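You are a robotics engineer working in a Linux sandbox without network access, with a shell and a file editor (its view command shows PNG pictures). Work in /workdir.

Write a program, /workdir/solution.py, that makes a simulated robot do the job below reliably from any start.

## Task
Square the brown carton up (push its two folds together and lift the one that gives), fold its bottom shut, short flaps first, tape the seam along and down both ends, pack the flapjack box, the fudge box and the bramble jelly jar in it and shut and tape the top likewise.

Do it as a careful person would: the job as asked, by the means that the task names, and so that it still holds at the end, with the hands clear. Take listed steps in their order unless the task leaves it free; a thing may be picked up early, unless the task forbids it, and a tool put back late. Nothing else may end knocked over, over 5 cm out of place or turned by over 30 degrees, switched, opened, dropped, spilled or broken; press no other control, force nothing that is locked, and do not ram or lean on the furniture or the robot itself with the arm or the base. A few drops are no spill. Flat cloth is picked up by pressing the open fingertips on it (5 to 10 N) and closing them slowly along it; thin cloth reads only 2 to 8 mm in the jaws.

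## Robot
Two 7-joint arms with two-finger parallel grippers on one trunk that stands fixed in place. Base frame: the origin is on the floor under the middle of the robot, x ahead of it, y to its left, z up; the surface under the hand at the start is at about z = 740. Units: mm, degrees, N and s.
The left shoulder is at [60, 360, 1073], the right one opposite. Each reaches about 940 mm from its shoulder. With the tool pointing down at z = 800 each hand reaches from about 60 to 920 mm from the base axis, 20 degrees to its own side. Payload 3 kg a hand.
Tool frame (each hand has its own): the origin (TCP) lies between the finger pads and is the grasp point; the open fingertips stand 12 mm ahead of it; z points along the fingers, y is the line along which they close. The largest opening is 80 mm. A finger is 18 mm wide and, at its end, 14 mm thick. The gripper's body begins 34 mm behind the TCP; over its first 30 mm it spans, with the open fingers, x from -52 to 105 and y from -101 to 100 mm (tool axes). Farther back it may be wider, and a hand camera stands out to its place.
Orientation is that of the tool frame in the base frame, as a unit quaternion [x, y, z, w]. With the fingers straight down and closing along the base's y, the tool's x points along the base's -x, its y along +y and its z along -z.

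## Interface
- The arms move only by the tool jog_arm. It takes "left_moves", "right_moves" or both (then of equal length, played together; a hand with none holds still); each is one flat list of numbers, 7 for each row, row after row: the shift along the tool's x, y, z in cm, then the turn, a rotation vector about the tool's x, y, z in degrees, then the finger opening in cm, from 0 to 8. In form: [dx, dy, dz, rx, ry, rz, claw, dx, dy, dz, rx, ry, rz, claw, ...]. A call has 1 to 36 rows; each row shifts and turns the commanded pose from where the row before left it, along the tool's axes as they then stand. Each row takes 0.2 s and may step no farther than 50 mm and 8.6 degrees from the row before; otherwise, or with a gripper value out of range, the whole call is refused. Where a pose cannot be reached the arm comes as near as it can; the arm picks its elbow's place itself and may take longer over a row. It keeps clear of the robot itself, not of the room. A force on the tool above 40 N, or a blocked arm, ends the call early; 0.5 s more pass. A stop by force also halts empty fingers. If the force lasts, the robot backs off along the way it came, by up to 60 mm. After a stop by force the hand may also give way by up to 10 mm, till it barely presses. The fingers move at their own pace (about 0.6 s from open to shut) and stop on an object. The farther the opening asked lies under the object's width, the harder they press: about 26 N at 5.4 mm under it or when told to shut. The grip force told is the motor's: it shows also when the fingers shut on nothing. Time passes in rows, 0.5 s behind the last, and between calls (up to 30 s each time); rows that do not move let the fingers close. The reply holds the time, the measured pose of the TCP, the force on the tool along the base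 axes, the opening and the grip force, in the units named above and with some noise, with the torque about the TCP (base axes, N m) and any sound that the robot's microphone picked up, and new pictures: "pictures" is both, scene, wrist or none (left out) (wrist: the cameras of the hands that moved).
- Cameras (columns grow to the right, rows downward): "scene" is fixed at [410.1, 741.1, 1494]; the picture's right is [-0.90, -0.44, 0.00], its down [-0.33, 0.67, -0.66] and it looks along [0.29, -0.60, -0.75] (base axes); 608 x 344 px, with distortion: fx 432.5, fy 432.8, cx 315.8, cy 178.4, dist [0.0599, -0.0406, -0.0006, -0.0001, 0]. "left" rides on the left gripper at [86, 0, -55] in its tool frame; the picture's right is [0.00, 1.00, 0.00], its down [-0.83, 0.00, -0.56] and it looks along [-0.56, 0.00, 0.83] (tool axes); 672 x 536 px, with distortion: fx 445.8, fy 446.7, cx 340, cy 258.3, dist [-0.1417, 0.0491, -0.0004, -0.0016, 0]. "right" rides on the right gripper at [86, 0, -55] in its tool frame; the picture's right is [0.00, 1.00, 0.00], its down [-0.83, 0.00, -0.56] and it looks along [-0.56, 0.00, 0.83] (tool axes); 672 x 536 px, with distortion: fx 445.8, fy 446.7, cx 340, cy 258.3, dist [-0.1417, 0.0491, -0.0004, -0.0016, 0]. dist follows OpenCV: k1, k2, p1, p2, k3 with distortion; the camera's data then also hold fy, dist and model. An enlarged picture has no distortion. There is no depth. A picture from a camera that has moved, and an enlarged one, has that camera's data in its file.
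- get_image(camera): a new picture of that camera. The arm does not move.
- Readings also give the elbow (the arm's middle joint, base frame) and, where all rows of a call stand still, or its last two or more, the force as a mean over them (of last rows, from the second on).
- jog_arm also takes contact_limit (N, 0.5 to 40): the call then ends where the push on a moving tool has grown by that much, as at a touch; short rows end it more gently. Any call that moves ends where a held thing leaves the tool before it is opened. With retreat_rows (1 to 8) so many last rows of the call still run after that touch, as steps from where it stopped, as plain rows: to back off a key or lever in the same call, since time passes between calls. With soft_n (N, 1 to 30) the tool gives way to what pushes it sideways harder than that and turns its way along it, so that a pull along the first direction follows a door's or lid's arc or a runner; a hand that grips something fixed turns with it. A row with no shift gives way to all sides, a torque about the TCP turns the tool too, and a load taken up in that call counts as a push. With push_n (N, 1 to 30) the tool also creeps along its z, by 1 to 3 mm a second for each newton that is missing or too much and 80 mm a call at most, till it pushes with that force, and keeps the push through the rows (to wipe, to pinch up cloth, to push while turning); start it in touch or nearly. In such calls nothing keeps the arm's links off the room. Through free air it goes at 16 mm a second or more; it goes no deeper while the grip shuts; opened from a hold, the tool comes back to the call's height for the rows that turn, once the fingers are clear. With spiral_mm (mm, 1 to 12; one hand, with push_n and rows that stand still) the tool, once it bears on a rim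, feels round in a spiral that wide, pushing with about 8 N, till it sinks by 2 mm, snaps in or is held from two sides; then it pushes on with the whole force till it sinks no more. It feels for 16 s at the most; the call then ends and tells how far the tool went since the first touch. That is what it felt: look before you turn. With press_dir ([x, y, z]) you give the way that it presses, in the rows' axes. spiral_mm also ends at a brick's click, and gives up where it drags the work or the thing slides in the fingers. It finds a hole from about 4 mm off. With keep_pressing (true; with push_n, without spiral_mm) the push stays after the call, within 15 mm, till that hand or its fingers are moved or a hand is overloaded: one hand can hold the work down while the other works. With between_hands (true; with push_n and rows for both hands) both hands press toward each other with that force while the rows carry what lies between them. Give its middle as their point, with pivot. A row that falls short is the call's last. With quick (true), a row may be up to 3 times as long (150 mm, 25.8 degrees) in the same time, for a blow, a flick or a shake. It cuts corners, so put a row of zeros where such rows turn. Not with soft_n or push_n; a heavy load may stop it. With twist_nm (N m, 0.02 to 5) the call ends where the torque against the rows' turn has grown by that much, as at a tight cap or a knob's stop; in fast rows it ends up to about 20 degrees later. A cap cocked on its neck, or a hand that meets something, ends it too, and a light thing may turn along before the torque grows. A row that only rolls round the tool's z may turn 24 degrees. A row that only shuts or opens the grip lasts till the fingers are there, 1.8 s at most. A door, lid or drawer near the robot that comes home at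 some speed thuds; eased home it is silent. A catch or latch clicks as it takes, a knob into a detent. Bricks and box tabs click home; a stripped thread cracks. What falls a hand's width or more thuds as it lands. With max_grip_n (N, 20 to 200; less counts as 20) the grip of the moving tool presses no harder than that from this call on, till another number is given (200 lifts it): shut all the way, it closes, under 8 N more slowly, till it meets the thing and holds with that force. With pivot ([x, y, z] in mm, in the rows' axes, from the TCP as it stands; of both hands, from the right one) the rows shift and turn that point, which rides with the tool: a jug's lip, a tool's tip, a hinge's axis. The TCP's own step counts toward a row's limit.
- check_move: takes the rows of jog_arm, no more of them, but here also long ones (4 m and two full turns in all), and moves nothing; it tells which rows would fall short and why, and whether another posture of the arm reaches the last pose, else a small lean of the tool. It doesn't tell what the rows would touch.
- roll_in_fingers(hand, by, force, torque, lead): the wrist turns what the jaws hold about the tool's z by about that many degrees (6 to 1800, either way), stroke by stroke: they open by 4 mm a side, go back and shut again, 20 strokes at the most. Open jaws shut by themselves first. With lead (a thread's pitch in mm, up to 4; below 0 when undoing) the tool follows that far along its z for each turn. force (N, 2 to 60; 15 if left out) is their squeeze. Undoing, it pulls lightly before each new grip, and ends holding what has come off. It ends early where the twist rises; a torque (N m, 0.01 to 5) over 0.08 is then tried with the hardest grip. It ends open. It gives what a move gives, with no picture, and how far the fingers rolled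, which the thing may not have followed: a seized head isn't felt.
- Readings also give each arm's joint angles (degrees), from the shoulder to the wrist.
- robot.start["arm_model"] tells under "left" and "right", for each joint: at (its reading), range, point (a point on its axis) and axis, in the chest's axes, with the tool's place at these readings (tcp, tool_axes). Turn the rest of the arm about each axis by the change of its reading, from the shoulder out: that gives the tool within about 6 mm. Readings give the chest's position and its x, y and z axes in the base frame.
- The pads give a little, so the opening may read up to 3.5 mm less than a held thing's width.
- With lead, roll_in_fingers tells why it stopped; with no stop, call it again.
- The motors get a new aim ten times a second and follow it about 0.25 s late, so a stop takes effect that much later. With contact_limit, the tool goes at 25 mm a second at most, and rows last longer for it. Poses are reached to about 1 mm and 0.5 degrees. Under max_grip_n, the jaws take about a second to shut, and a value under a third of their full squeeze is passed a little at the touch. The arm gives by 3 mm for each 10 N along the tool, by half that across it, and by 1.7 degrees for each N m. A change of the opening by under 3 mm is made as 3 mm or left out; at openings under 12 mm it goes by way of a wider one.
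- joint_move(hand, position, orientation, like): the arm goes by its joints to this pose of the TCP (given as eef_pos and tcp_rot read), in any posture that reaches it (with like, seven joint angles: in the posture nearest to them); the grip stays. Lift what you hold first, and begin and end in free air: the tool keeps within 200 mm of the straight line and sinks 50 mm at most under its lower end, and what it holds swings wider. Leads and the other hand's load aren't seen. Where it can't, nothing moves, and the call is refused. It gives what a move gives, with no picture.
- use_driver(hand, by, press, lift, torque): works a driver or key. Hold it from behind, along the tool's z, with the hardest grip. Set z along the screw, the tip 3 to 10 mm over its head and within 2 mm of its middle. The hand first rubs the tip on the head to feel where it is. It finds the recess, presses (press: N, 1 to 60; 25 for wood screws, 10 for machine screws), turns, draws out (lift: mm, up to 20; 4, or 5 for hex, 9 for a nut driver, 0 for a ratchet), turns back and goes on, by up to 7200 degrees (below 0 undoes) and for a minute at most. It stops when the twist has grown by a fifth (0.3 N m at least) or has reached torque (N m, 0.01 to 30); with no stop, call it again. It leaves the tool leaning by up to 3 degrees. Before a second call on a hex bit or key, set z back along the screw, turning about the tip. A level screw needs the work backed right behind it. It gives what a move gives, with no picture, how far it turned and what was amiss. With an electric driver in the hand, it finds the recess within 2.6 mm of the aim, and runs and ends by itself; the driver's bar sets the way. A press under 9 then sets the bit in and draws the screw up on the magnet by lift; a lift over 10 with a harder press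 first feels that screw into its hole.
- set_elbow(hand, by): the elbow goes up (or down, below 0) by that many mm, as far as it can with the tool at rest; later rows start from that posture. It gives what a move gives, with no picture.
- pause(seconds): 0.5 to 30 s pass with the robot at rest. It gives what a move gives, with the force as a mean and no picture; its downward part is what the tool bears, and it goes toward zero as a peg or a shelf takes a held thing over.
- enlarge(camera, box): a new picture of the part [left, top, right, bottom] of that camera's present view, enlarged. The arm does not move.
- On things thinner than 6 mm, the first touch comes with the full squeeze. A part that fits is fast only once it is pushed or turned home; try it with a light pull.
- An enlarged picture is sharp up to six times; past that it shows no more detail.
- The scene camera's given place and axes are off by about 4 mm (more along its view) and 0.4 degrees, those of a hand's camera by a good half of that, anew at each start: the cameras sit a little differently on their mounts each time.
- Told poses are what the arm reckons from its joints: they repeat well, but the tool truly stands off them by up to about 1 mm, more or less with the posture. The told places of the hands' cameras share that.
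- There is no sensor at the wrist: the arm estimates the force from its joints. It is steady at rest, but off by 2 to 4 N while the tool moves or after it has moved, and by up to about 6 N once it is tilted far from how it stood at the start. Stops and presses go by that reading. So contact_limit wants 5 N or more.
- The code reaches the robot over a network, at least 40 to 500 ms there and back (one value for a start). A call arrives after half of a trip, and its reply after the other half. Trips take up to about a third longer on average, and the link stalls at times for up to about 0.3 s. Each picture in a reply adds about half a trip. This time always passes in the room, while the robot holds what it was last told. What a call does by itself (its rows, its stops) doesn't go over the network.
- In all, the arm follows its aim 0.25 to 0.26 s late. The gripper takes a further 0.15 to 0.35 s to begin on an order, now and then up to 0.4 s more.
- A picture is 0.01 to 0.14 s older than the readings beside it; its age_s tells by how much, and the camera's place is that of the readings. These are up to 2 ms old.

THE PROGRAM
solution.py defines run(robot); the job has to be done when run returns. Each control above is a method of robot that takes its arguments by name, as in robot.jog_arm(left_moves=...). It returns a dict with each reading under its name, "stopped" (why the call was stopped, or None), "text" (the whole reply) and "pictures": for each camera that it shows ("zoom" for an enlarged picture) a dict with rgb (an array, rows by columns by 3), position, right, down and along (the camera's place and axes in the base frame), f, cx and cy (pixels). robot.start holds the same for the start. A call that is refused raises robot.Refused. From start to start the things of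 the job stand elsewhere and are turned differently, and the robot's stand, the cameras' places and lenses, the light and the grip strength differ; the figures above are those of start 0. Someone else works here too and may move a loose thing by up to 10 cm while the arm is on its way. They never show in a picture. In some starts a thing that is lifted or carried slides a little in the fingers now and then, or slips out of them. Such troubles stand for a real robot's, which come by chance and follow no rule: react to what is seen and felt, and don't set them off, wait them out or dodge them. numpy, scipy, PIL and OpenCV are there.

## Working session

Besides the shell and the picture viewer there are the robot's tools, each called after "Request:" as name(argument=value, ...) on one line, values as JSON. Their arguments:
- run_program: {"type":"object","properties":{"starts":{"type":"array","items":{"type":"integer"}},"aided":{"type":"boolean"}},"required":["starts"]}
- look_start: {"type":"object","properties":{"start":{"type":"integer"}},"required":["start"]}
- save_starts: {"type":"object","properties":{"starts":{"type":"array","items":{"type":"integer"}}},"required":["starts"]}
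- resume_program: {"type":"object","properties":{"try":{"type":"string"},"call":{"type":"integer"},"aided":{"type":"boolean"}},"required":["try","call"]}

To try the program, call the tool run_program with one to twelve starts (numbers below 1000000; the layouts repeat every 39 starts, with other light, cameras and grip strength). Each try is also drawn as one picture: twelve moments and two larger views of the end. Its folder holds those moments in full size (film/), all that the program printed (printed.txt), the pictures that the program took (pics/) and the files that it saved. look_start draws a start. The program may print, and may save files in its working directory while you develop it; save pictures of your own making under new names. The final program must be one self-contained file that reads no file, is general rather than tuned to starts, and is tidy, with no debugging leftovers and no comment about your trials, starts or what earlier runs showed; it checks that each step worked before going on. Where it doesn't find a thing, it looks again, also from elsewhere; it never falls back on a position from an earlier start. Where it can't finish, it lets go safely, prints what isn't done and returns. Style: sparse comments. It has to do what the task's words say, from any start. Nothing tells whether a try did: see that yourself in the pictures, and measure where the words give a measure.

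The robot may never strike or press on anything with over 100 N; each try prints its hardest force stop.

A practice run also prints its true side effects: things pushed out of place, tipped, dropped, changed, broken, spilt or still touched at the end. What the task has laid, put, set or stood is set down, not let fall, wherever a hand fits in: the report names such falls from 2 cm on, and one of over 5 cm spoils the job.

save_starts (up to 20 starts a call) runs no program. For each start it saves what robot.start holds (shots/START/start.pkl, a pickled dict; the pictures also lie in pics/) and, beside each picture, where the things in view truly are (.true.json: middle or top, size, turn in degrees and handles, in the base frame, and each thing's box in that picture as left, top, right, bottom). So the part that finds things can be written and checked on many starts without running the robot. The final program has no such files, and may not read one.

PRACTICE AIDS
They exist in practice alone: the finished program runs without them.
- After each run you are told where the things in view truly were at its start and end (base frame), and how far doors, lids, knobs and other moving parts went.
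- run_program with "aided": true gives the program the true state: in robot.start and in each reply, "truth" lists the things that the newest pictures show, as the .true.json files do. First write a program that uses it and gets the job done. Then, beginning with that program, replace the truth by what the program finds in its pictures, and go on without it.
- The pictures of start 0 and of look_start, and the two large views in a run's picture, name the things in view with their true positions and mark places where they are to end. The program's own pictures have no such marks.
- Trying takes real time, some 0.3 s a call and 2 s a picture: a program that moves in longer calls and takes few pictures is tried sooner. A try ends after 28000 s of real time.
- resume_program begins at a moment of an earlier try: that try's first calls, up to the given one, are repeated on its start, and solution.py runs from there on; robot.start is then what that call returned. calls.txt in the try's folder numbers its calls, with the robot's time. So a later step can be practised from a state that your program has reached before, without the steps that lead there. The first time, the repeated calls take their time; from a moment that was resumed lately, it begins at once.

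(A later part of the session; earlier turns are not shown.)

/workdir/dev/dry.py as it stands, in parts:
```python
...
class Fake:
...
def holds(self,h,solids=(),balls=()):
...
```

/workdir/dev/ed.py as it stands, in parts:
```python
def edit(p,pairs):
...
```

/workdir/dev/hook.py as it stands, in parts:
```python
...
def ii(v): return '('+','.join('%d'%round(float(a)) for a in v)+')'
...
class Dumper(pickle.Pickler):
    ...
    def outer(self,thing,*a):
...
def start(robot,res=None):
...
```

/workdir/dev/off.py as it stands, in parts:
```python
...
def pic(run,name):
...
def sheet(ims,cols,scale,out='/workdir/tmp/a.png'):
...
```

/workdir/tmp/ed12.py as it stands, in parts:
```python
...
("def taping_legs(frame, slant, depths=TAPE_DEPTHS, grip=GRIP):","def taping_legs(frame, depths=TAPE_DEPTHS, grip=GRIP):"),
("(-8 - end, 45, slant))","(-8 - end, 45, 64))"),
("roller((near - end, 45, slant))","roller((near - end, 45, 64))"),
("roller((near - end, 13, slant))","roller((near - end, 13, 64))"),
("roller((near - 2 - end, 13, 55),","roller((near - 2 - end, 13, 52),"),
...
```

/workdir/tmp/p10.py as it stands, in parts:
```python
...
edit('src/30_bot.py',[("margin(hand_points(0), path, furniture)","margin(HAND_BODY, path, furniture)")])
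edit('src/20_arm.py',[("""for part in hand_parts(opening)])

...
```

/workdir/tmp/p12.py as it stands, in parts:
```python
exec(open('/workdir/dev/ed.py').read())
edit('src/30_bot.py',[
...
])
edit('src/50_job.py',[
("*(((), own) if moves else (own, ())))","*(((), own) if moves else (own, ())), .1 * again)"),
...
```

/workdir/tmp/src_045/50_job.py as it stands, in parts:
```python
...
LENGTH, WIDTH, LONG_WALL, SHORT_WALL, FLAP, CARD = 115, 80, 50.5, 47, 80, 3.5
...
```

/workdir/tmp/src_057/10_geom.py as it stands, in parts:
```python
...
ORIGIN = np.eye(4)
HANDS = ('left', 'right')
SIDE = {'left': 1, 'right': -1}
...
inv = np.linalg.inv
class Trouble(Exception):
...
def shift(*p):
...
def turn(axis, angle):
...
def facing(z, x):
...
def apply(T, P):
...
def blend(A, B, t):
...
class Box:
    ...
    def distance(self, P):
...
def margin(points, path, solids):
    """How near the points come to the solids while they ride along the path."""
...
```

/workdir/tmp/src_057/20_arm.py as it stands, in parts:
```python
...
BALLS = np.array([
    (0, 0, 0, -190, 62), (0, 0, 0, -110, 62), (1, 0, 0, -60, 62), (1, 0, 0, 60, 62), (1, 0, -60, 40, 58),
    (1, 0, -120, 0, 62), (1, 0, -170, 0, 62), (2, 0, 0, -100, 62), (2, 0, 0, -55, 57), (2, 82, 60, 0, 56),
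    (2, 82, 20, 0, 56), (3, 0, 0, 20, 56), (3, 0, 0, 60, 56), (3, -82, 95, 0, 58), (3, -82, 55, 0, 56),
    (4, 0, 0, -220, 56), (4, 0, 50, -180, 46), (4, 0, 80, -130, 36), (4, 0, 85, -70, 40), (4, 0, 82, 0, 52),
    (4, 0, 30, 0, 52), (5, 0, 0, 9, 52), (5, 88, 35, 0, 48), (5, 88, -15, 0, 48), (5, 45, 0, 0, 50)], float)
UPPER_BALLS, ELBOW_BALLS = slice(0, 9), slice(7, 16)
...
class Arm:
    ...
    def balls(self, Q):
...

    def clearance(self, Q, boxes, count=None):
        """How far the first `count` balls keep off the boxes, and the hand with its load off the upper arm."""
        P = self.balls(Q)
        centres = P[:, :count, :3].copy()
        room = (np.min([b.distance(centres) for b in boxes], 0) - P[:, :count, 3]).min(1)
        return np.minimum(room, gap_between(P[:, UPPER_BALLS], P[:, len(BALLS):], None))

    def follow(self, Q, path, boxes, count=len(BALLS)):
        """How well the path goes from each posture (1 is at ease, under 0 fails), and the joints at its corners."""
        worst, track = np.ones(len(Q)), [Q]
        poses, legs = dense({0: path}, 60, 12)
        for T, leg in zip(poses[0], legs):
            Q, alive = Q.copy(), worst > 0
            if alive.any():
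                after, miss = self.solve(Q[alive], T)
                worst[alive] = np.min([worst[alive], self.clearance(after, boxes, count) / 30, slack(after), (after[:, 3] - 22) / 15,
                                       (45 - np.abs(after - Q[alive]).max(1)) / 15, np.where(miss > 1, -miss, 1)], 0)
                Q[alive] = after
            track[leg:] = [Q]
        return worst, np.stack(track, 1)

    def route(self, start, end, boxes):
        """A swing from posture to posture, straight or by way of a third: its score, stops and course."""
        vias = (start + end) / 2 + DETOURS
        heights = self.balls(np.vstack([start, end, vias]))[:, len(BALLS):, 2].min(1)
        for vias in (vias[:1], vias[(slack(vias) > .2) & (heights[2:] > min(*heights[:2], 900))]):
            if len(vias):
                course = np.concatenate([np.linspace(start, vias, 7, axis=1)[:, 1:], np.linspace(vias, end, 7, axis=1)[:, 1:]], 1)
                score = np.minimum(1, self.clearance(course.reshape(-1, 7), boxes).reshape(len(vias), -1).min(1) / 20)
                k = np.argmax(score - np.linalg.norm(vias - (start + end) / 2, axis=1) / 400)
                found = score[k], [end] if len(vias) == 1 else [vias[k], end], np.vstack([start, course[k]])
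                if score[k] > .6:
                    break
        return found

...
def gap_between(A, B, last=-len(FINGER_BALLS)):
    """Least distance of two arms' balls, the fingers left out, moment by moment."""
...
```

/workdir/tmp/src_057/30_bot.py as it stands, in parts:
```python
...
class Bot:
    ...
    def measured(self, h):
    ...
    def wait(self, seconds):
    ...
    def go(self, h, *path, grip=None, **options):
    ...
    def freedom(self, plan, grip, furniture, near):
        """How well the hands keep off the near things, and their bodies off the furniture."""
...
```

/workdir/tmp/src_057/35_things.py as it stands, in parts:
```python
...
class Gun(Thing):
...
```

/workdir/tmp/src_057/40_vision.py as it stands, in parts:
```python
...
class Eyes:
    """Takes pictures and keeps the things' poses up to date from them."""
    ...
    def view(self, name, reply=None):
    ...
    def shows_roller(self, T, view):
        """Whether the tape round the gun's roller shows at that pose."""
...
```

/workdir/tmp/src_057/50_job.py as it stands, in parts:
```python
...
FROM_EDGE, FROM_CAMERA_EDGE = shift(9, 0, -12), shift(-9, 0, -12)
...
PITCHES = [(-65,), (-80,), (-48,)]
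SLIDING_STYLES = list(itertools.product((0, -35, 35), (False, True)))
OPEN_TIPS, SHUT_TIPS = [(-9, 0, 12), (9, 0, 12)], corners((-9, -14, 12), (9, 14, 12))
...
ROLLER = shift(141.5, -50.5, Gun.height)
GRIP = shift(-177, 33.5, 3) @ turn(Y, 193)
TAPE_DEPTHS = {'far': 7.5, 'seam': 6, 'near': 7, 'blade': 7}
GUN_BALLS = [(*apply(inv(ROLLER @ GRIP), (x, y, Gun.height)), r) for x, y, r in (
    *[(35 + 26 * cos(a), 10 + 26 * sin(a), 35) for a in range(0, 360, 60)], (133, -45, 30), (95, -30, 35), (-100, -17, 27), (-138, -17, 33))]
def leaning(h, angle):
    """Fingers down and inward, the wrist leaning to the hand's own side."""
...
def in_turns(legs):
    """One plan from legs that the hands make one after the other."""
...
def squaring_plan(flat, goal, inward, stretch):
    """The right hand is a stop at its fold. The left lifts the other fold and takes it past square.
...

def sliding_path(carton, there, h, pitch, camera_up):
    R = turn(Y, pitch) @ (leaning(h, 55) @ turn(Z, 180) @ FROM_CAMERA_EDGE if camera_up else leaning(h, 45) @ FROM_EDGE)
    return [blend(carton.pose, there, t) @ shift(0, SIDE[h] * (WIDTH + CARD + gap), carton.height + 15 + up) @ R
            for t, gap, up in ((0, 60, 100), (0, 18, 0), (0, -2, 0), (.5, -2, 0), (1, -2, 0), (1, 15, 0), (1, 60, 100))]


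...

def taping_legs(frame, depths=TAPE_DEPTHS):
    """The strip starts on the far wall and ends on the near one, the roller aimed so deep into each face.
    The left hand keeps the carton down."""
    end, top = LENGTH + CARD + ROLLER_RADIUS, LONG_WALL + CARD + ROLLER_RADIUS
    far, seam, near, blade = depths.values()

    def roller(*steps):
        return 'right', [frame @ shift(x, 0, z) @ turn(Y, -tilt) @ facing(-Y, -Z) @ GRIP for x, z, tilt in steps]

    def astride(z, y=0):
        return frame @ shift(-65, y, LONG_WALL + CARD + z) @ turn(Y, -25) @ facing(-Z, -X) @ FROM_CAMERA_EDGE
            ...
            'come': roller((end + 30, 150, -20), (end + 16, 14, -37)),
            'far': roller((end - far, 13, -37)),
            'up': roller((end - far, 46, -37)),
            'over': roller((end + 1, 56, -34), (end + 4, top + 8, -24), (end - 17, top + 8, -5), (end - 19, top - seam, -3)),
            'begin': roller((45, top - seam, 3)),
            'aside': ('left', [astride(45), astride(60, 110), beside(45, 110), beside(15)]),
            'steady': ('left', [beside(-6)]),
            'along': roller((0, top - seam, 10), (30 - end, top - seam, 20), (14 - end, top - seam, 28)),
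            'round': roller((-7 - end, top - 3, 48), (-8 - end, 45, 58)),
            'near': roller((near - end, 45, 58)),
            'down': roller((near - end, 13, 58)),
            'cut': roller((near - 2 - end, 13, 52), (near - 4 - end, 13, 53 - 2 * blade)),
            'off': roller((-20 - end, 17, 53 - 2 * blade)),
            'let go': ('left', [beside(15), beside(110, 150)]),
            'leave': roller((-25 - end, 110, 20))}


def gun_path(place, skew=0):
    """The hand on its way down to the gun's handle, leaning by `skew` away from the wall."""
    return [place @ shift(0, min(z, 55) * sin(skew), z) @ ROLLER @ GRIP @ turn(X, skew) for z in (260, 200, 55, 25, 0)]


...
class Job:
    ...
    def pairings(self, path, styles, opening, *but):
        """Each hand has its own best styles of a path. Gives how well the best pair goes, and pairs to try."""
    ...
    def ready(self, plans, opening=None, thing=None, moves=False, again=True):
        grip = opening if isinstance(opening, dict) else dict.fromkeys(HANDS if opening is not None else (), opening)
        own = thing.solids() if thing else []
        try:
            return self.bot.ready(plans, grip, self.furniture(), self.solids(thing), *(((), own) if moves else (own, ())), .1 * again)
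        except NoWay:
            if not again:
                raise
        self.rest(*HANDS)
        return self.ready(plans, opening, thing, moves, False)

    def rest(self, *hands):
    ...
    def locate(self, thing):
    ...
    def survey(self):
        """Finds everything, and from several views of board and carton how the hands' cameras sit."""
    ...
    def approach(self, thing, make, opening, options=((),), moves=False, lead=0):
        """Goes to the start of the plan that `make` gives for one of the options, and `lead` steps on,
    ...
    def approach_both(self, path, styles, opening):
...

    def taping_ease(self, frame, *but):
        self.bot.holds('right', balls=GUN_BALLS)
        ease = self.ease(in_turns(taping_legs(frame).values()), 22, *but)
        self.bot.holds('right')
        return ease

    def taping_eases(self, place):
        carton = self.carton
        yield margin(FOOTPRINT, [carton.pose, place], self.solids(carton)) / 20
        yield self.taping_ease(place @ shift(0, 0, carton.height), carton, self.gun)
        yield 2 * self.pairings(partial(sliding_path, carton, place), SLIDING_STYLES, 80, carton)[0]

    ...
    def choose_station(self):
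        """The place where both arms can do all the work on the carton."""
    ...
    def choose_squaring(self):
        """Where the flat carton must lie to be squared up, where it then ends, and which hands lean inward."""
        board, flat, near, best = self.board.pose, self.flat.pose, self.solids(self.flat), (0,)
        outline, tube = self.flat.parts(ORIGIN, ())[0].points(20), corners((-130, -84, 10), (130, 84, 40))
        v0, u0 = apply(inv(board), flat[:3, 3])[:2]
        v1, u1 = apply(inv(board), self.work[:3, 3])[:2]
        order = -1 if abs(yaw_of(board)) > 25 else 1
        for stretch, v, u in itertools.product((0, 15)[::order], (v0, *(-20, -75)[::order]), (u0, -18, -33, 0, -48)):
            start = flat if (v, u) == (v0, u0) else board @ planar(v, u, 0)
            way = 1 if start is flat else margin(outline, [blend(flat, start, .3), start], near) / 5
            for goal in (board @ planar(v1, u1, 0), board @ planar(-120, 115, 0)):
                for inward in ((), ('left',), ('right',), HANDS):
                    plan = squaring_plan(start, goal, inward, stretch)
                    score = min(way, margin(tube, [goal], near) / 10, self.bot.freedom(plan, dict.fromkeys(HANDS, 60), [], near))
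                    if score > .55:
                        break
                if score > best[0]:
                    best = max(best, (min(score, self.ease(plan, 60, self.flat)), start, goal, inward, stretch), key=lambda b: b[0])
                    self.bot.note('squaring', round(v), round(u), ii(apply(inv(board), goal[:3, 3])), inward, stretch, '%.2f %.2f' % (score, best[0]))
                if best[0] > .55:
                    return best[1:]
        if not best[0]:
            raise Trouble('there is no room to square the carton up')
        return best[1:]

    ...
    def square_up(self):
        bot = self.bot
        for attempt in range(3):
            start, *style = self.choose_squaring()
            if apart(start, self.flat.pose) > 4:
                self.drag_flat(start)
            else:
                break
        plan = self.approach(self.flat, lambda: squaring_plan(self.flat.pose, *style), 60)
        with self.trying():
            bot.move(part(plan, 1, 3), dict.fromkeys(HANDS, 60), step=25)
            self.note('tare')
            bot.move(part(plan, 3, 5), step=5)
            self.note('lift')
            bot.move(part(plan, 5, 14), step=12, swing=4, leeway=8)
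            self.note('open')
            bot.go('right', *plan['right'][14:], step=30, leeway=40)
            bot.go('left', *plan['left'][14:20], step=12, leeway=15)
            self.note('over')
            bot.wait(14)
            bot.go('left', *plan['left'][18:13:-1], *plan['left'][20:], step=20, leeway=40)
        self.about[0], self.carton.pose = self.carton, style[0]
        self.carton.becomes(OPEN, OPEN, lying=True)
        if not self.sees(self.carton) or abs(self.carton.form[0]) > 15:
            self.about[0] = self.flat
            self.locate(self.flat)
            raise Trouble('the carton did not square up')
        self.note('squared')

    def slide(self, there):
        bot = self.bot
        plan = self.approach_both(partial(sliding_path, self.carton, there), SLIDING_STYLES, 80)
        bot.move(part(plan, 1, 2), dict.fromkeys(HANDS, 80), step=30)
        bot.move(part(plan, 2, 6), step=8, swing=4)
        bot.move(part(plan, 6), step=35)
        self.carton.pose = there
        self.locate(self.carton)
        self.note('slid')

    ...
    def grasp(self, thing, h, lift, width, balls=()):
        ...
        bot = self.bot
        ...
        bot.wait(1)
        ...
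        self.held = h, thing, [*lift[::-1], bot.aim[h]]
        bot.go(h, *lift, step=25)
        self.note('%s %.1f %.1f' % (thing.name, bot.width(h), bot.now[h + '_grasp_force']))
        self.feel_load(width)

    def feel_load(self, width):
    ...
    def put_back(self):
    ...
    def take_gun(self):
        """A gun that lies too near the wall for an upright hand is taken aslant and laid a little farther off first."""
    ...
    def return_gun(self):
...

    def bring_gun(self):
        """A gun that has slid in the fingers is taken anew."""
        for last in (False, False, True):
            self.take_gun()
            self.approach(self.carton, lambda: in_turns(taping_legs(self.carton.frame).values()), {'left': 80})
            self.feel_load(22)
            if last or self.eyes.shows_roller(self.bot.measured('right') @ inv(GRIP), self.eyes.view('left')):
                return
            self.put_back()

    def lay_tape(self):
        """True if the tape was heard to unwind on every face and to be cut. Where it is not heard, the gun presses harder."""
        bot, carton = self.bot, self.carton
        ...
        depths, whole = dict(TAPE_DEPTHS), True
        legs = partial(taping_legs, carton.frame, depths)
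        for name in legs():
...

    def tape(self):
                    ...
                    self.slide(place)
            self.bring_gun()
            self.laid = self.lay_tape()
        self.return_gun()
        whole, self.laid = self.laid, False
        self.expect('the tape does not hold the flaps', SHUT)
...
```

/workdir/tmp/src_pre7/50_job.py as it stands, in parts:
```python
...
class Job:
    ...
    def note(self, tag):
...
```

```bash
cd /workdir; for f in runs/05[0257]_start*/log.txt; do awk -v f=$(basename $(dirname $f)) '/squaring/{s=$0; sub(/.*0\) /,"",s); sub(/ [0-9.]+ [0-9.]+$/,"",s); gsub(/[(),'"'"']/,"",s)} /s lift /{match($0,/ lw=[0-9]+/); lw=substr($0,RSTART+4,RLENGTH-4); p=1; next} p&&/s open /{print s" lw="lw" ok"; p=0} p&&/TROUBLE/{print s" lw="lw" FAIL"; p=0}' $f; done | sort | uniq -c
```

```text
      6  0 lw=7 ok
      2  0 lw=8 ok
     10  15 lw=8 ok
      2 left 0 lw=2 FAIL
     11 left 0 lw=2 ok
      1 left 0 lw=8 ok
      1 left right 0 lw=8 ok
      5 right 0 lw=7 ok
      1 right 0 lw=8 ok
      1 right 15 lw=2 ok
      2 right 15 lw=8 ok
```

```bash
cd /workdir; ls runs/057_start80/ev/ | grep "^v09\|^v11[789]" | tr '\n' ' '; ls runs/057_start87/ev/ | grep "^v09" | tr '\n' ' '; cat > tmp/c2.py <<'EOF'
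exec(open('/workdir/dev/off.py').read())
import re
def last(run,n): return sorted(f[:-4] for f in os.listdir('/workdir/runs/%s/ev'%run) if re.match(r'v0\d\d_left',f) and int(f[1:4])<=n)[-1]
sheet([pic('057_start80',last('057_start80',96)),pic('057_start87',last('057_start87',96))],2,.75)
EOF
python3 tmp/c2.py
```

```text
v095_left.pkl v096_left.pkl v118_left.pkl v119_left.pkl v094_left.pkl v095_left.pkl 
```

View /workdir/tmp/a.png

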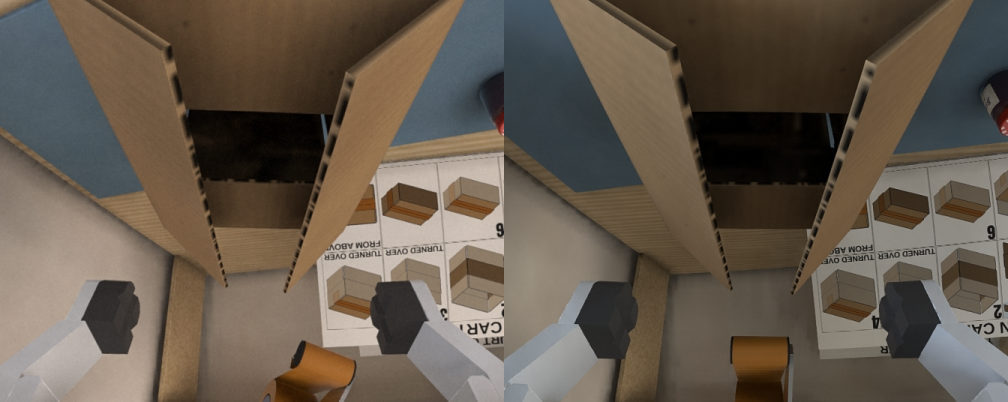

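```bash
cd /workdir; cat > tmp/p1.py <<'EOF'
exec(open('dev/ed.py').read())
edit('src/20_arm.py',[
('''    def clearance(self, Q, boxes, count=None):
        """How far the first `count` balls keep off the boxes, and the hand with its load off the upper arm."""
        P = self.balls(Q)
        centres = P[:, :count, :3].copy()
        room = (np.min([b.distance(centres) for b in boxes], 0) - P[:, :count, 3]).min(1)
        return np.minimum(room, gap_between(P[:, UPPER_BALLS], P[:, len(BALLS):], None))
''','''    def rooms(self, Q, boxes, count=None):
        """How far each of the first `count` balls keeps off the boxes, and the hand with its load off the upper arm."""
        P = self.balls(Q)
        centres = P[:, :count, :3].copy()
        return np.c_[np.min([b.distance(centres) for b in boxes], 0) - P[:, :count, 3], gap_between(P[:, UPPER_BALLS], P[:, len(BALLS):], None)]
'''),
("self.clearance(after, boxes, count) / 30","self.rooms(after, boxes, count).min(1) / 30"),
('''        for vias in (vias[:1],''','''        # What is too near to something at the start has only to get away from it.
        grace = np.outer(np.interp(range(12), [0, 5], [1, 0]), np.maximum(0, 10 - self.rooms(start, boxes)))
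        for vias in (vias[:1],'''),
("self.clearance(course.reshape(-1, 7), boxes).reshape(len(vias), -1).min(1) / 20","(self.rooms(course.reshape(-1, 7), boxes).reshape(-1, *grace.shape) + grace).min((1, 2)) / 20"),
])
edit('src/50_job.py',[
("SLIDING_STYLES = list(itertools.product((0, -35, 35), (False, True)))",
 "STEEP_STYLES, LEVEL_STYLES = list(itertools.product((0, -35, 35), (45, 55))), [(pitch, 77) for pitch in (10, -20, 35, -50)]"),
('''def sliding_path(carton, there, h, pitch, camera_up):
    R = turn(Y, pitch) @ (leaning(h, 55) @ turn(Z, 180) @ FROM_CAMERA_EDGE if camera_up else leaning(h, 45) @ FROM_EDGE)
    return [blend(carton.pose, there, t) @ shift(0, SIDE[h] * (WIDTH + CARD + gap), carton.height + 15 + up) @ R
            for t, gap, up in ((0, 60, 100), (0, 18, 0), (0, -2, 0), (.5, -2, 0), (1, -2, 0), (1, 15, 0), (1, 60, 100))]
''','''def sliding_path(carton, there, h, pitch, lean):
    R = turn(Y, pitch) @ leaning(h, lean) @ (turn(Z, 180) @ FROM_CAMERA_EDGE if lean > 50 else FROM_EDGE)
    hold = -6 if lean > 70 else -2
    return [blend(carton.pose, there, t) @ shift(0, SIDE[h] * (WIDTH + CARD + gap), carton.height + 15 + up) @ R
            for t, gap, up in ((0, 60, 100), (0, 18, 0), (0, hold, 0), (.5, hold, 0), (1, hold, 0), (1, 15, 0), (1, 60, 100))]
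'''),
("def taping_legs(frame, depths=TAPE_DEPTHS):","def taping_legs(frame, slant, depths=TAPE_DEPTHS):"),
("    The left hand keeps the carton down.","    On the near wall the gun leans by `slant`. The left hand keeps the carton down."),
("(-8 - end, 45, 58)","(-8 - end, 45, slant)"),("(near - end, 45, 58)","(near - end, 45, slant)"),("(near - end, 13, 58)","(near - end, 13, slant)"),
('''def gun_path(place''','''def righting_plan(frame, x):
    """The left fingertips push the roller of a gun that has sagged in the grip back to its place."""
    hand = shift(x, 0, 175) @ facing(-Y, -Z) @ GRIP
    ends = [apply(hand @ turn(Y, sag) @ inv(GRIP), (-4, 0, -Gun.height)) for sag in (42, 30, 20, 10, 0, 15, 42)]
    return {'right': [frame @ hand] * len(ends), 'left': [frame @ shift(end) @ leaning('left', 55) @ FROM_EDGE for end in ends]}


def gun_path(place'''),
("GRIP = shift(-177, 33.5, 3) @ turn(Y, 193)","GRIP = shift(-176, 33.5, 3) @ turn(Y, 193)\nSLANTS = (74, 66, 58)"),
('''.1 * again)
        except NoWay:
            if not again:
                raise
        self.rest(*HANDS)
''','''.25 * again)
        except NoWay:
            if not again:
                raise
        for h in HANDS:
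            with contextlib.suppress(NoWay):
                self.rest(h)
'''),
('''    def taping_ease(self, frame, *but):
        self.bot.holds('right', balls=GUN_BALLS)
        ease = self.ease(in_turns(taping_legs(frame).values()), 22, *but)''','''    def taping_ease(self, frame, *but, slant=SLANTS[-1]):
        self.bot.holds('right', balls=GUN_BALLS)
        ease = self.ease(in_turns(taping_legs(frame, slant).values()), 22, *but)'''),
("partial(sliding_path, carton, place), SLIDING_STYLES","partial(sliding_path, carton, place), STEEP_STYLES"),
('''                for inward in ((), ('left',), ('right',), HANDS):
                    plan = squaring_plan(start, goal, inward, stretch)
                    score = min(way, margin(tube, [goal], near) / 10, self.bot.freedom(plan, dict.fromkeys(HANDS, 60), [], near))
                    if score > .55:
                        break
                if score''','''                for inward in ((), ('right',), ('left',), HANDS):
                    plan = squaring_plan(start, goal, inward, stretch)
                    score = min(way, margin(tube, [goal], near) / 10, self.bot.freedom(plan, dict.fromkeys(HANDS, 60), [], near))
                    if score > .55:
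                        break
                # Under a leaning left finger the fold gives less readily.
                score = min(score, .5) if 'left' in inward else score
                if score'''),
('''        bot = self.bot
        plan = self.approach_both(partial(sliding_path, self.carton, there), SLIDING_STYLES, 80)
''','''        """Only level fingers hold the carton well enough to move it lengthwise."""
        bot, carton, path = self.bot, self.carton, partial(sliding_path, self.carton, there)
        level = not carton.lying and abs(apply(inv(carton.pose), there[:3, 3])[0]) > 8 and self.pairings(path, LEVEL_STYLES, 80, carton)[0] > .2
        plan = self.approach_both(path, LEVEL_STYLES if level else STEEP_STYLES, 80)
'''),
('''        self.carton.pose = there
        self.locate(self.carton)
        self.note('slid')''','''        carton.pose = there
        self.locate(carton)
        self.note('slid')'''),
('''        bot.go(h, *lift, step=25)
''','''        bot.go(h, lift[0], step=10)
        bot.go(h, *lift[1:], step=25)
'''),
('''    def bring_gun(self):
        """A gun that has slid in the fingers is taken anew."""
        for last in (False, False, True):
            self.take_gun()
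            self.approach(self.carton, lambda: in_turns(taping_legs(self.carton.frame).values()), {'left': 80})
            self.feel_load(22)
            if last or self.eyes.shows_roller(self.bot.measured('right') @ inv(GRIP), self.eyes.view('left')):
                return
            self.put_back()

    def lay_tape(self):
''','''    def aim_gun(self, slant):
        """Brings the hands to the start of the strip. True if the roller shows where it should."""
        self.approach(self.carton, lambda: in_turns(taping_legs(self.carton.frame, slant).values()), {'left': 80})
        self.feel_load(22)
        return self.eyes.shows_roller(self.bot.measured('right') @ inv(GRIP), self.eyes.view('left'))

    def right_gun(self):
        plans = [righting_plan(self.carton.frame, x) for x in (0, 50, -50)]
        path = plans[self.ready(plans, {'left': 0})]['left']
        self.bot.go('left', *path[1:-2], grip=0, step=8)
        self.bot.wait(.5)
        self.note('righted')
        self.bot.go('left', *path[-2:], step=30)

    def bring_gun(self, slant):
        """A gun that has slid in the fingers is pushed right, or else taken anew."""
        for last in (False, False, True):
            self.take_gun()
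            if self.aim_gun(slant):
                return
            self.right_gun()
            if self.aim_gun(slant) or last:
                return
            self.put_back()

    def lay_tape(self, slant):
'''),
("partial(taping_legs, carton.frame, depths)","partial(taping_legs, carton.frame, slant, depths)"),
('''            self.feel_load(22)
            self.note(name)
''','''            self.feel_load(22)
            self.note(name)
            if name == 'far' and not whole:
                bot.go(h, *legs()['come'][1][::-1], step=20)
                raise Trouble('the tape did not take on the far wall')
'''),
('''            self.bring_gun()
            self.laid = self.lay_tape()
''','''            # The farther the gun leans at the near wall, the less it twists in the grip.
            slant = next((s for s in SLANTS[:-1] if self.taping_ease(carton.frame, carton, self.gun, slant=s) > .35), SLANTS[-1])
            self.note('slant %d' % slant)
            self.bring_gun(slant)
            self.laid = self.lay_tape(slant)
'''),
])
EOF
python3 tmp/p1.py; sh dev/build.sh; sed -n 1,200p dev/dry.py | grep -n "shows_roller\|def \|class " | head -30
cat > tmp/c3.py <<'EOF'
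import sys; NS=list(map(int,sys.argv[1:])); sys.argv=['x','25']; __name__='lib'
exec(open('/workdir/dev/dry.py').read())
p=righting_plan(ORIGIN,0)
if NS[0]==0: print([ii(apply(T,(-9,0,12))) for T in p['left']])
for N in NS:
    j=start(Fake(N)); j.survey(); j.choose_station(); out=[]
    for z in (FLAP,CARD):
        fr=j.work@shift(0,0,LONG_WALL+z)
        out.append(' '.join('%.2f'%j.taping_ease(fr,*j.about,slant=s) for s in SLANTS))
        j.bot.holds('right',balls=GUN_BALLS); out.append('r%.2f'%j.ease(righting_plan(fr,0),0,*j.about)); j.bot.holds('right')
    print(N,*out,flush=True)
EOF
export OMP_NUM_THREADS=1; (timeout 250 python3 tmp/c3.py 0 1 2 3 5 7 9 12 14 21 & timeout 250 python3 tmp/c3.py 16 22 23 24 25 28 29 31 33 38; wait) 2>&1 | tail -24
```

```text
5:class Fake:
6:    class Refused(Exception): pass
7:    def __init__(s,n):
12:    def reply(s):
18:    def jog_arm(s,left_moves=None,right_moves=None,**kw):
31:    def joint_move(s,hand,position,orientation,like):
33:    def pause(s,seconds): s.t+=seconds; return s.reply()
34:    def get_image(s,camera): return s.reply()
36:def why(bot,plan,boxes,grip={},near=()):
56:def ready(self,plans,grip,fu,near,touched=(),moved=(),least=0,tries=3):
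63:def d_truth(th):
69:def d_find(self,th,views,*a):
77:def d_find_board(j):
79:class DFinder:
80:    def __init__(s,th,*a): s.thing=th
81:    def search(s,seeds,*a): return 1,seeds[0]
85:Eyes.find=d_find; Eyes.unmoved=Eyes.taped=Eyes.shows=Eyes.shows_roller=lambda *a:True
89:def grasp(self,thing,h,lift,width,*a): self.bot.robot.obj[h]=width; return _grasp(self,thing,h,lift,width,*a)
90:def holds(self,h,solids=(),balls=()):
16 0.66 0.66 0.66 r0.73 0.66 0.66 0.66 r0.73
['(0,136,245)', '(0,111,218)', '(0,86,200)', '(0,58,187)', '(0,29,179)', '(0,72,193)', '(0,136,245)']
0 0.66 0.66 0.66 r0.73 0.66 0.66 0.66 r0.73
22 0.00 0.02 0.66 r0.73 0.42 0.42 0.42 r0.73
1 0.66 0.66 0.66 r0.73 0.66 0.66 0.66 r0.73
2 0.66 0.66 0.66 r0.73 0.66 0.66 0.66 r0.73
3 0.66 0.66 0.66 r0.73 0.66 0.66 0.66 r0.73
23 0.00 0.00 0.49 r0.73 0.42 0.42 0.42 r0.73
24 0.66 0.66 0.66 r0.73 0.66 0.66 0.66 r0.73
5 0.66 0.66 0.66 r0.73 0.66 0.66 0.66 r0.73
25 0.39 0.47 0.55 r0.73 0.45 0.48 0.53 r0.73
7 0.44 0.53 0.62 r0.73 0.51 0.54 0.58 r0.73
28 0.22 0.22 0.22 r0.73 0.63 0.63 0.62 r0.73
9 0.66 0.66 0.66 r0.73 0.66 0.66 0.66 r0.73
29 0.66 0.66 0.66 r0.73 0.60 0.65 0.66 r0.73
12 0.42 0.42 0.42 r0.73 0.66 0.66 0.66 r0.73
31 0.00 0.00 0.53 r0.73 0.42 0.42 0.42 r0.73
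14 0.00 0.00 0.40 r0.73 0.42 0.42 0.42 r0.73
21 0.00 0.00 0.50 r0.73 0.42 0.42 0.42 r0.73
33 0.33 0.38 0.42 r0.73 0.34 0.38 0.40 r0.73
38 0.00 0.00 0.49 r0.73 0.42 0.42 0.42 r0.73
```

```bash
cd /workdir; cat > tmp/p2.py <<'EOF'
exec(open('dev/ed.py').read())
edit('src/50_job.py',[
('''            slant = next((s for s in SLANTS[:-1] if self.taping_ease(carton.frame, carton, self.gun, slant=s) > .35), SLANTS[-1])
''','''            eases = [self.taping_ease(carton.frame, carton, self.gun, slant=slant) for slant in SLANTS]
            slant = next(slant for slant, ease in zip(SLANTS, eases) if ease >= .7 * eases[-1])
''')])
edit('dev/dry.py',[("Eyes.find=d_find; Eyes.unmoved=Eyes.taped=Eyes.shows=Eyes.shows_roller=lambda *a:True","Eyes.find=d_find; Eyes.unmoved=Eyes.taped=Eyes.shows=lambda *a:True; _alt=itertools.cycle([False,True]); Eyes.shows_roller=lambda *a:next(_alt)")])
EOF
python3 tmp/p2.py; sh dev/build.sh; time W=260 bash dev/drys.sh 2 21 25 16 33 12 22 9
```

```text
21: (14,13s) | station (-104,100,0) 42 2 0.37 0.0 File "<string>"
2: flapjack[ 0.26 ] short[ 0.28 ] pinned[ 0.27 ] (308,28s) | station (-82,10,0) -18 0 0.66 squaring 29 -40 (-82,10,0) ('right',) 0 1.00 1.00
25: pressed (276,40s) | station (-60,10,0) -18 4 0.44 squaring -20 -33 (-60,10,0) () 0 0.93 0.93 0.08 File "<string>"
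16: pressed (317,31s) | station (-104,10,0) -18 5 0.60 squaring -20 -48 (-104,10,0) ('right',) 0 0.69 0.69
12: pressed (143,29s) | station (-60,10,0) -12 14 0.41 squaring 24 -18 (-60,10,0) () 0 1.00 1.00 0.07 File "<string>"
33: pressed (62,37s) | station (-35,10,0) -24 7 0.40 squaring -20 -48 (-35,10,0) ('right',) 0 0.66 0.66 0.23 File "<string>"
22: (14,13s) | station (-104,130,0) 42 3 0.38 0.0 File "<string>"
9: spread[ gap200/1 ] (307,55s) | station (-104,10,0) -12 22 0.66 squaring 0 -18 (-104,10,0) () 0 0.77 0.77
real	2m26.932s
user	4m3.156s
sys	0m3.273s
```

```bash
cd /workdir; sed -n 36,62p dev/dry.py | cut -c1-200; timeout 100 python3 dev/dry.py 21 | tail -3 | cut -c1-500
```

```text
def why(bot,plan,boxes,grip={},near=()):
    tr={}
    log('  WHY freedom %.2f'%bot.freedom(plan,grip,[],near))
    for h,path in plan.items():
        arm=bot.arm[h]; Q=arm.postures(path[0])
        if not len(Q): log('  WHY',h,'no posture'); continue
        rows=[]
        for q in Q:
            t=[q]; ms=[0]
            poses,legs=dense({0:path},60,12)
            for T,leg in zip(poses[0],legs):
                q,m=arm.solve(q,T); q=q[0]; t[leg:]=[q]; ms[leg:]=[m[0]]
            t=np.array(t); cl=arm.clearance(t,boxes,len(BALLS)); rows.append((min(cl.min()/30,slack(t).min(),1-max(ms),(t[:,3].min()-22)/15),t,cl,ms))
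        sc,t,cl,ms=max(rows,key=lambda r:r[0]); tr[h]=arm.balls(t)
        log('  WHY',h,'%.2f'%sc,ii(t[0]),'clear',ii(cl),'slack',ii(20*slack(t)),'q4',ii(t[:,3]),'miss',ii(ms))
        log('  WHY ways',[('%.2f'%w.score,len(w.swings)) for w in bot.ways(h,path,boxes,boxes)])
        log('  WHY    now',ii(bot.joints(h)),'clear now %d'%arm.clearance(bot.joints(h),boxes)[0],'at start %d'%arm.clearance(t[0],boxes)[0])
    if len(tr)==2:
        n=min(len(t) for t in tr.values()); log('  WHY gap',ii(gap_between(tr['left'][:n],tr['right'][:n])))
_ready=Bot.ready
def ready(self,plans,grip,fu,near,touched=(),moved=(),least=0,tries=3):
    boxes=[*fu,*near,*touched]
    try: return _ready(self,plans,grip,fu,near,touched,moved,least,tries)
    except NoWay:
        if len(plans)<5 or os.environ.get('WHY'): why(self,plans[0],boxes,grip,near)
        raise
Bot.ready=ready
  File "<string>", line 1669, in carry   File "<string>", line 1300, in approach   File "<string>", line 1180, in ready   File "/workdir/dev/dry.py", line 60, in ready   File "/workdir/dev/dry.py", line 48, in why AttributeError: 'Arm' object has no attribute 'clearance'
end call 14 real 13 s cpu 9
```

```bash
cd /workdir; sed -i 's/cl=arm.clearance(t,boxes,len(BALLS))/cl=arm.rooms(t,boxes,len(BALLS)).min(1)/; s/arm.clearance(bot.joints(h),boxes)\[0\]/arm.rooms(bot.joints(h),boxes).min()/; s/arm.clearance(t\[0\],boxes)\[0\]/arm.rooms(t[0],boxes).min()/; s/if len(plans)<5 or os.environ.get(.WHY.)/if os.environ.get("WHY") and not least/' dev/dry.py; grep -n '??' dev/dry.py | cut -c1-260; time W=260 bash dev/drys.sh 21 25 33 12
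```

```text
29:        if gap<10 or bad>1: log('  ?? call',DEV['n'],'arm gap %.0f bad %.0f'%(gap,bad),ii(who),*worst)
25: pressed righted[ 0.08 ] (321,46s) | station (-60,10,0) -18 4 0.44 squaring -20 -33 (-60,10,0) () 0 0.93 0.93
21: flapjack[ 0.0 ] fudge[ 0.0 ] pressed slid flapjack[ 0.0 ] fudge[ 0.0 ] bramble[ 0.0 0.0 ] (380,51s) | station (-104,100,0) 42 2 0.37 squaring -75 -15 (-120,115,0) () 15 1.00 0.70
12: pressed squeezed[ 0.07 0.07 ] (322,53s) | station (-60,10,0) -12 14 0.41 squaring 24 -18 (-60,10,0) () 0 1.00 1.00
33: pressed short[ 0.23 ] righted[ 0.25 gap214/13 ] hold[ 0.25 0.25 ] (321,70s) | station (-35,10,0) -24 7 0.40 squaring -20 -48 (-35,10,0) ('right',) 0 0.66 0.66
real	1m57.600s
user	3m34.065s
sys	0m2.352s
```

```bash
cd /workdir; timeout 150 python3 dev/dry.py 33 | sed 's/ l e(.*//' | awk '/^== (8|18)/{p=1} /^== (9|19)/{p=0} p' | grep -v "^[0-9]* [0-9]*s \(come\|far\|up\|over\|begin\|along\|near\|down\|cut\)" | cut -c1-150 | head -48 | tail -27
```

```text
139 268s put back
    ready 0 [1.0] [('l',)]
    ready 0 [1.0] [('r',)]
143 273s taped
== 18 tape call 267 real 50 cpu 49
267 473s slant 74
    ready 0 [0.58] [('r',)]
    ready 0 [0.77] [('r', '(42,14,-38,115,10,67,-5)')]
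277 486s tape gun 22.0 0.0
    ready 0 [0.25] [('r', '(27,38,-21,89,134,72,68)'), ('l',)]
  ?? call 279 arm gap 214 bad 13 (30,31) left 4 (-28,10,56,137,-41,16,38) 13
    ready 0 [0.73] [('l',), ('r',)]
285 500s righted
    ready 0 [0.25] [('r',), ('l',)]
    ready 0 [1.0] [('l',)]
    ready 4 [-15.64, -13.88, -2.35, -2.37, 1.0] [('r',)]
    ready 0 [0.25] [('r', '(27,38,-21,89,134,72,68)'), ('l', '(-52,54,89,132,-86,51,61)')]
294 519s hold
    ready 0 [1.0] [('r', '(-103,-54,87,107,47,94,-32)')]
315 571s put back
    ready 0 [1.0] [('l',)]
    ready 0 [1.0] [('r',)]
319 575s taped
    ready 0 [1.0] [('l',)]
    ready 4 [-15.64, -13.88, -2.35, -2.37, 1.0] [('r',)]
end call 321 real 55 s cpu 53
```

```bash
cd /workdir; cat > tmp/p3.py <<'EOF'
import re
s=open('src/50_job.py').read()
a=s.index('    def aim_gun(self, slant):'); b=s.index('    def lay_tape(self, slant):')
s=s[:a]+'''    def gun_sits_right(self):
        self.feel_load(22)
        return self.eyes.shows_roller(self.bot.measured('right') @ inv(GRIP), self.eyes.view('left'))

    def right_gun(self):
        plans = [righting_plan(self.carton.frame, x) for x in (0, 50, -50)]
        path = plans[self.ready(plans, {'left': 0})]['left']
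        self.bot.go('left', *path[1:-2], grip=0, step=8)
        self.bot.wait(.5)
        self.note('righted')
        self.bot.go('left', *path[-2:], step=30)

    def bring_gun(self):
        """A gun that has slid in the fingers is pushed right, or else taken anew. Gives the slant for the near wall:
        a greater one twists the gun less in a weak grip, but may cramp the arm."""
        carton = self.carton
        eases = [self.taping_ease(carton.frame, carton, self.gun, slant=slant) for slant in SLANTS]
        for last in (False, False, True):
            self.take_gun()
            enough = eases[-1] * np.interp(self.bot.now['right_grasp_force'], [22, 36], [.5, .95])
            slant = next(slant for slant, ease in zip(SLANTS, eases) if ease >= enough)
            self.note('slant %d' % slant)
            plan = self.approach(carton, lambda: in_turns(taping_legs(carton.frame, slant).values()), {'left': 80})
            if self.gun_sits_right():
                return slant
            self.right_gun()
            self.ready([plan], {'left': 80}, carton, again=False)
            if self.gun_sits_right() or last:
                return slant
            self.put_back()

'''+s[b:]
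a=s.index('            # The farther the gun leans'); b=s.index('        self.return_gun()\n        whole')
s=s[:a]+'            self.laid = self.lay_tape(self.bring_gun())\n'+s[b:]
open('src/50_job.py','w').write(s)
EOF
python3 tmp/p3.py; sh dev/build.sh; time W=260 bash dev/drys.sh 2 14
```

```text
2: flapjack[ 0.26 ] short[ 0.28 ] pinned[ 0.27 ] (306,22s) | station (-82,10,0) -18 0 0.66 squaring 29 -40 (-82,10,0) ('right',) 0 1.00 1.00
14: pressed lift[ 0.12 0.11 ] squared[ gap94/36 ] slid flapjack[ 0.0 ] down[ 0.0 0.29 ] bramble[ 0.0 0.0 ] (358,48s) | station (-104,130,0) 42 4 0.37 squaring -20 -48 (-120,115,0) ('right',) 0 0.65 0.37
real	0m48.131s
user	1m8.597s
sys	0m1.390s
```

Request:
run_program(starts=[80,87,103,82,84,86,89,93,95,98,106,116], aided=true)

```text
start 80: the program ran to its end; ended at 692 s after 322 calls; force stops 0; side effects: none; picture: runs/059_start80/film.png
truly, at the start (base frame, mm): brown carton middle [697.0, 123.0, 754.0], turned -83.0 degrees; flapjack box middle [833.0, 420.0, 772.0], turned -93.0 degrees; brown carton inside top [653.0, 118.0, 835.0], turned -83.0 degrees; fudge box middle [624.0, 433.0, 770.0], turned 120.0 degrees; bramble jelly jar middle [811.0, 318.0, 783.0], turned 178.0 degrees; brown carton back bottom flap middle [626.0, -47.0, 763.0], turned to 0.0 degrees (shut 90.0, open 0.0); brown carton back wall middle [717.0, -35.0, 763.0], turned to 178.0 degrees (shut 90.0, open 0.0); brown carton front bottom flap middle [607.0, 112.0, 754.0], turned to 0.0 degrees (shut 90.0, open 0.0); brown carton left bottom flap middle [606.0, 148.0, 760.0], turned to 0.0 degrees (shut 90.0, open 0.0); packing board middle [729.0, 52.0, 746.0], turned -91.0 degrees; brown carton left wall middle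 [693.0, 158.0, 760.0], turned to 2.0 degrees (shut 90.0, open 0.0); brown carton back top flap middle [807.0, -24.0, 763.0], turned to 0.0 degrees (shut 90.0, open 0.0); brown carton front top flap middle [788.0, 134.0, 754.0], turned to 0.0 degrees (shut 90.0, open 0.0); brown carton left top flap middle [780.0, 169.0, 760.0], turned to 0.0 degrees (shut 90.0, open 0.0); blue tape gun middle [730.0, -251.0, 781.0], turned 4.0 degrees
truly, at the end (base frame, mm): brown carton middle [649.0, 139.0, 804.0], turned -19.0 degrees; brown carton back top flap middle [610.0, 23.0, 855.0], turned to 90.0 degrees (shut 90.0, open 0.0); brown carton back wall middle [597.0, -16.0, 804.0], turned to 90.1 degrees (shut 90.0, open 0.0); brown carton left top flap middle [551.0, 86.0, 851.0], turned to 89.7 degrees (shut 90.0, open 0.0); blue tape gun middle [739.0, -248.0, 781.0], turned 4.0 degrees; brown carton right top flap middle [695.0, 37.0, 851.0], turned to 89.7 degrees (shut 90.0, open 0.0)
truly, parts that move: brown carton back bottom flap turns from 90 (shut) to 0 (open) degrees: 0 at the start, -106 to 90.4 on the way, 90 at the end; brown carton back wall turns from 90 (shut) to 0 (open) degrees: 178 at the start, 47.3 to 178 on the way, 90.1 at the end; brown carton front bottom flap turns from 90 (shut) to 0 (open) degrees: 0 at the start, -105.9 to 90.3 on the way, 90 at the end; brown carton left bottom flap turns from 90 (shut) to 0 (open) degrees: 0 at the start, 0 to 109.6 on the way, 89.7 at the end; brown carton left wall turns from 90 (shut) to 0 (open) degrees: 2 at the start, 2 to 132.7 on the way, 89.9 at the end; brown carton back top flap turns from 90 (shut) to 0 (open) degrees: 0 at the start, -103.7 to 90.1 on the way, 90 at the end; brown carton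 front top flap turns from 90 (shut) to 0 (open) degrees: 0 at the start, -103.7 to 90 on the way, 90 at the end; brown carton left top flap turns from 90 (shut) to 0 (open) degrees: 0 at the start, 0 to 108.9 on the way, 89.7 at the end

start 87: the program ran to its end; ended at 364 s after 142 calls; force stops 0; side effects: none; picture: runs/059_start87/film.png
truly, at the start (base frame, mm): brown carton middle [682.0, 126.0, 754.0], turned -90.0 degrees; flapjack box middle [705.0, 433.0, 771.0], turned 158.0 degrees; brown carton inside top [637.0, 126.0, 835.0], turned -90.0 degrees; fudge box middle [578.0, 432.0, 769.0], turned -69.0 degrees; bramble jelly jar middle [727.0, 306.0, 783.0], turned 35.0 degrees; brown carton back bottom flap middle [591.0, -34.0, 763.0], turned to 0.0 degrees (shut 90.0, open 0.0); brown carton back wall middle [682.0, -34.0, 763.0], turned to 178.0 degrees (shut 90.0, open 0.0); packing board middle [682.0, 26.0, 746.0], turned -90.0 degrees; brown carton front bottom flap middle [591.0, 126.0, 754.0], turned to 0.0 degrees (shut 90.0, open 0.0); brown carton left bottom flap middle [595.0, 161.0, 760.0], turned to 0.0 degrees (shut 90.0, open 0.0); brown carton back top flap middle [773.0, -34.0, 763.0], turned to 0.0 degrees (shut 90.0, open 0.0); brown carton left wall middle [682.0, 161.0, 760.0], turned to 2.0 degrees (shut 90.0, open 0.0); blue tape gun middle [685.0, -277.0, 781.0], turned 5.0 degrees; brown carton front top flap middle [773.0, 126.0, 754.0], turned to 0.0 degrees (shut 90.0, open 0.0); brown carton left top flap middle [770.0, 161.0, 760.0], turned to 0.0 degrees (shut 90.0, open 0.0)
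truly, at the end (base frame, mm): brown carton middle [595.0, 111.0, 883.0], turned 168.0 degrees; flapjack box middle [705.0, 433.0, 771.0], turned 158.0 degrees; brown carton inside top [578.0, 31.0, 928.0], turned 168.0 degrees; fudge box middle [578.0, 433.0, 769.0], turned -69.0 degrees; bramble jelly jar middle [797.0, 359.0, 783.0], turned 38.0 degrees; brown carton back bottom flap middle [563.0, -19.0, 962.0], turned to 46.9 degrees (shut 90.0, open 0.0); brown carton back wall middle [557.0, -48.0, 883.0], turned to 91.5 degrees (shut 90.0, open 0.0); brown carton right bottom flap middle [501.0, 46.0, 932.0], turned to 88.1 degrees (shut 90.0, open 0.0); brown carton right wall middle [462.0, 55.0, 883.0], turned to 88.5 degrees (shut 90.0, open 0.0); brown carton left bottom flap middle [651.0, 17.0, 932.0], turned to 88.1 degrees (shut 90.0, open 0.0); brown carton back top flap middle [557.0, -48.0, 792.0], turned to 0.7 degrees (shut 90.0, open 0.0); brown carton front bottom flap middle [589.0, 83.0, 962.0], turned to 46.0 degrees (shut 90.0, open 0.0); brown carton left wall middle [690.0, 7.0, 883.0], turned to 88.5 degrees (shut 90.0, open 0.0); brown carton right top flap middle [462.0, 56.0, 796.0], turned to 0.3 degrees (shut 90.0, open 0.0)
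truly, parts that move: brown carton back bottom flap turns from 90 (shut) to 0 (open) degrees: 0 at the start, -105.4 to 90.8 on the way, 46.9 at the end; brown carton back wall turns from 90 (shut) to 0 (open) degrees: 178 at the start, 46.9 to 178 on the way, 91.5 at the end; brown carton front bottom flap turns from 90 (shut) to 0 (open) degrees: 0 at the start, -106.7 to 90.3 on the way, 46 at the end; brown carton left bottom flap turns from 90 (shut) to 0 (open) degrees: 0 at the start, 0 to 110.3 on the way, 88.1 at the end; brown carton back top flap turns from 90 (shut) to 0 (open) degrees: 0 at the start, 0 to 1.7 on the way, 0.7 at the end; brown carton left wall turns from 90 (shut) to 0 (open) degrees: 2 at the start, 2 to 133.1 on the way, 88.5 at the end; brown carton front top flap turns from 90 (shut) to 0 (open) degrees: 0 at the start, -0.2 to 1.2 on the way, 1.2 at the end; brown carton left top flap turns from 90 (shut) to 0 (open) degrees: 0 at the start, 0 to 1 on the way, 1 at the end
Stopped: the tape gun is not to be seen. Not done: tape the bottom, turn the carton over, pack the flapjack box, pack the fudge box, pack the bramble jelly jar, fold the top shut, tape the top.

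start 103: the program ran to its end; ended at 725 s after 345 calls; force stops 0; side effects: none; picture: runs/059_start103/film.png
truly, at the start (base frame, mm): brown carton middle [570.0, 103.0, 754.0], turned -90.0 degrees; flapjack box middle [595.0, 378.0, 772.0], turned 173.0 degrees; brown carton inside top [526.0, 103.0, 835.0], turned -90.0 degrees; fudge box middle [473.0, 352.0, 770.0], turned 26.0 degrees; bramble jelly jar middle [672.0, 261.0, 783.0], turned 1.0 degrees; brown carton back wall middle [570.0, -57.0, 763.0], turned to 178.0 degrees (shut 90.0, open 0.0); brown carton back bottom flap middle [478.0, -57.0, 763.0], turned to 0.0 degrees (shut 90.0, open 0.0); packing board middle [570.0, 3.0, 746.0], turned -90.0 degrees; brown carton back top flap middle [661.0, -58.0, 763.0], turned to 0.0 degrees (shut 90.0, open 0.0); brown carton left wall middle [570.0, 138.0, 760.0], turned to 2.0 degrees (shut 90.0, open 0.0); brown carton front bottom flap middle [479.0, 103.0, 754.0], turned to 0.0 degrees (shut 90.0, open 0.0); brown carton left bottom flap middle [483.0, 138.0, 760.0], turned to 0.0 degrees (shut 90.0, open 0.0); brown carton front top flap middle [662.0, 102.0, 754.0], turned to 0.0 degrees (shut 90.0, open 0.0); brown carton left top flap middle [658.0, 137.0, 760.0], turned to 0.0 degrees (shut 90.0, open 0.0); blue tape gun middle [573.0, -300.0, 781.0], turned 5.0 degrees; mandarin middle [339.0, 779.0, 878.0], turned 160.0 degrees
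truly, at the end (base frame, mm): brown carton middle [527.0, 91.0, 804.0], turned -12.0 degrees; blue tape gun middle [573.0, -298.0, 781.0], turned 5.0 degrees; brown carton back top flap middle [502.0, -29.0, 855.0], turned to 90.0 degrees (shut 90.0, open 0.0); brown carton back wall middle [493.0, -69.0, 804.0], turned to 90.3 degrees (shut 90.0, open 0.0); brown carton right top flap middle [584.0, -5.0, 851.0], turned to 89.7 degrees (shut 90.0, open 0.0); brown carton left top flap middle [436.0, 27.0, 851.0], turned to 89.7 degrees (shut 90.0, open 0.0); mandarin middle [339.0, 779.0, 878.0], turned 160.0 degrees; apple middle [348.0, 754.0, 827.0], turned -160.0 degrees; apple middle [274.0, 774.0, 891.0], turned -2.0 degrees; brown carton front top flap middle [518.0, 51.0, 855.0], turned to 90.0 degrees (shut 90.0, open 0.0); brown carton back bottom flap middle [502.0, -29.0, 754.0], turned to 90.0 degrees (shut 90.0, open 0.0)
truly, parts that move: brown carton back wall turns from 90 (shut) to 0 (open) degrees: 178 at the start, 47 to 178 on the way, 90.3 at the end; brown carton back bottom flap turns from 90 (shut) to 0 (open) degrees: 0 at the start, -107.5 to 91.2 on the way, 90 at the end; brown carton back top flap turns from 90 (shut) to 0 (open) degrees: 0 at the start, -104.8 to 90.2 on the way, 90 at the end; brown carton left wall turns from 90 (shut) to 0 (open) degrees: 2 at the start, 2 to 133 on the way, 89.7 at the end; brown carton front bottom flap turns from 90 (shut) to 0 (open) degrees: 0 at the start, -105.5 to 90.3 on the way, 90 at the end; brown carton left bottom flap turns from 90 (shut) to 0 (open) degrees: 0 at the start, 0 to 111.4 on the way, 89.7 at the end; brown carton front top flap turns from 90 (shut) to 0 (open) degrees: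 0 at the start, -103.9 to 90 on the way, 90 at the end; brown carton left top flap turns from 90 (shut) to 0 (open) degrees: 0 at the start, 0 to 109.8 on the way, 89.7 at the end

start 82: the program ran to its end; ended at 689 s after 293 calls; force stops 0; side effects: none; picture: runs/059_start82/film.png
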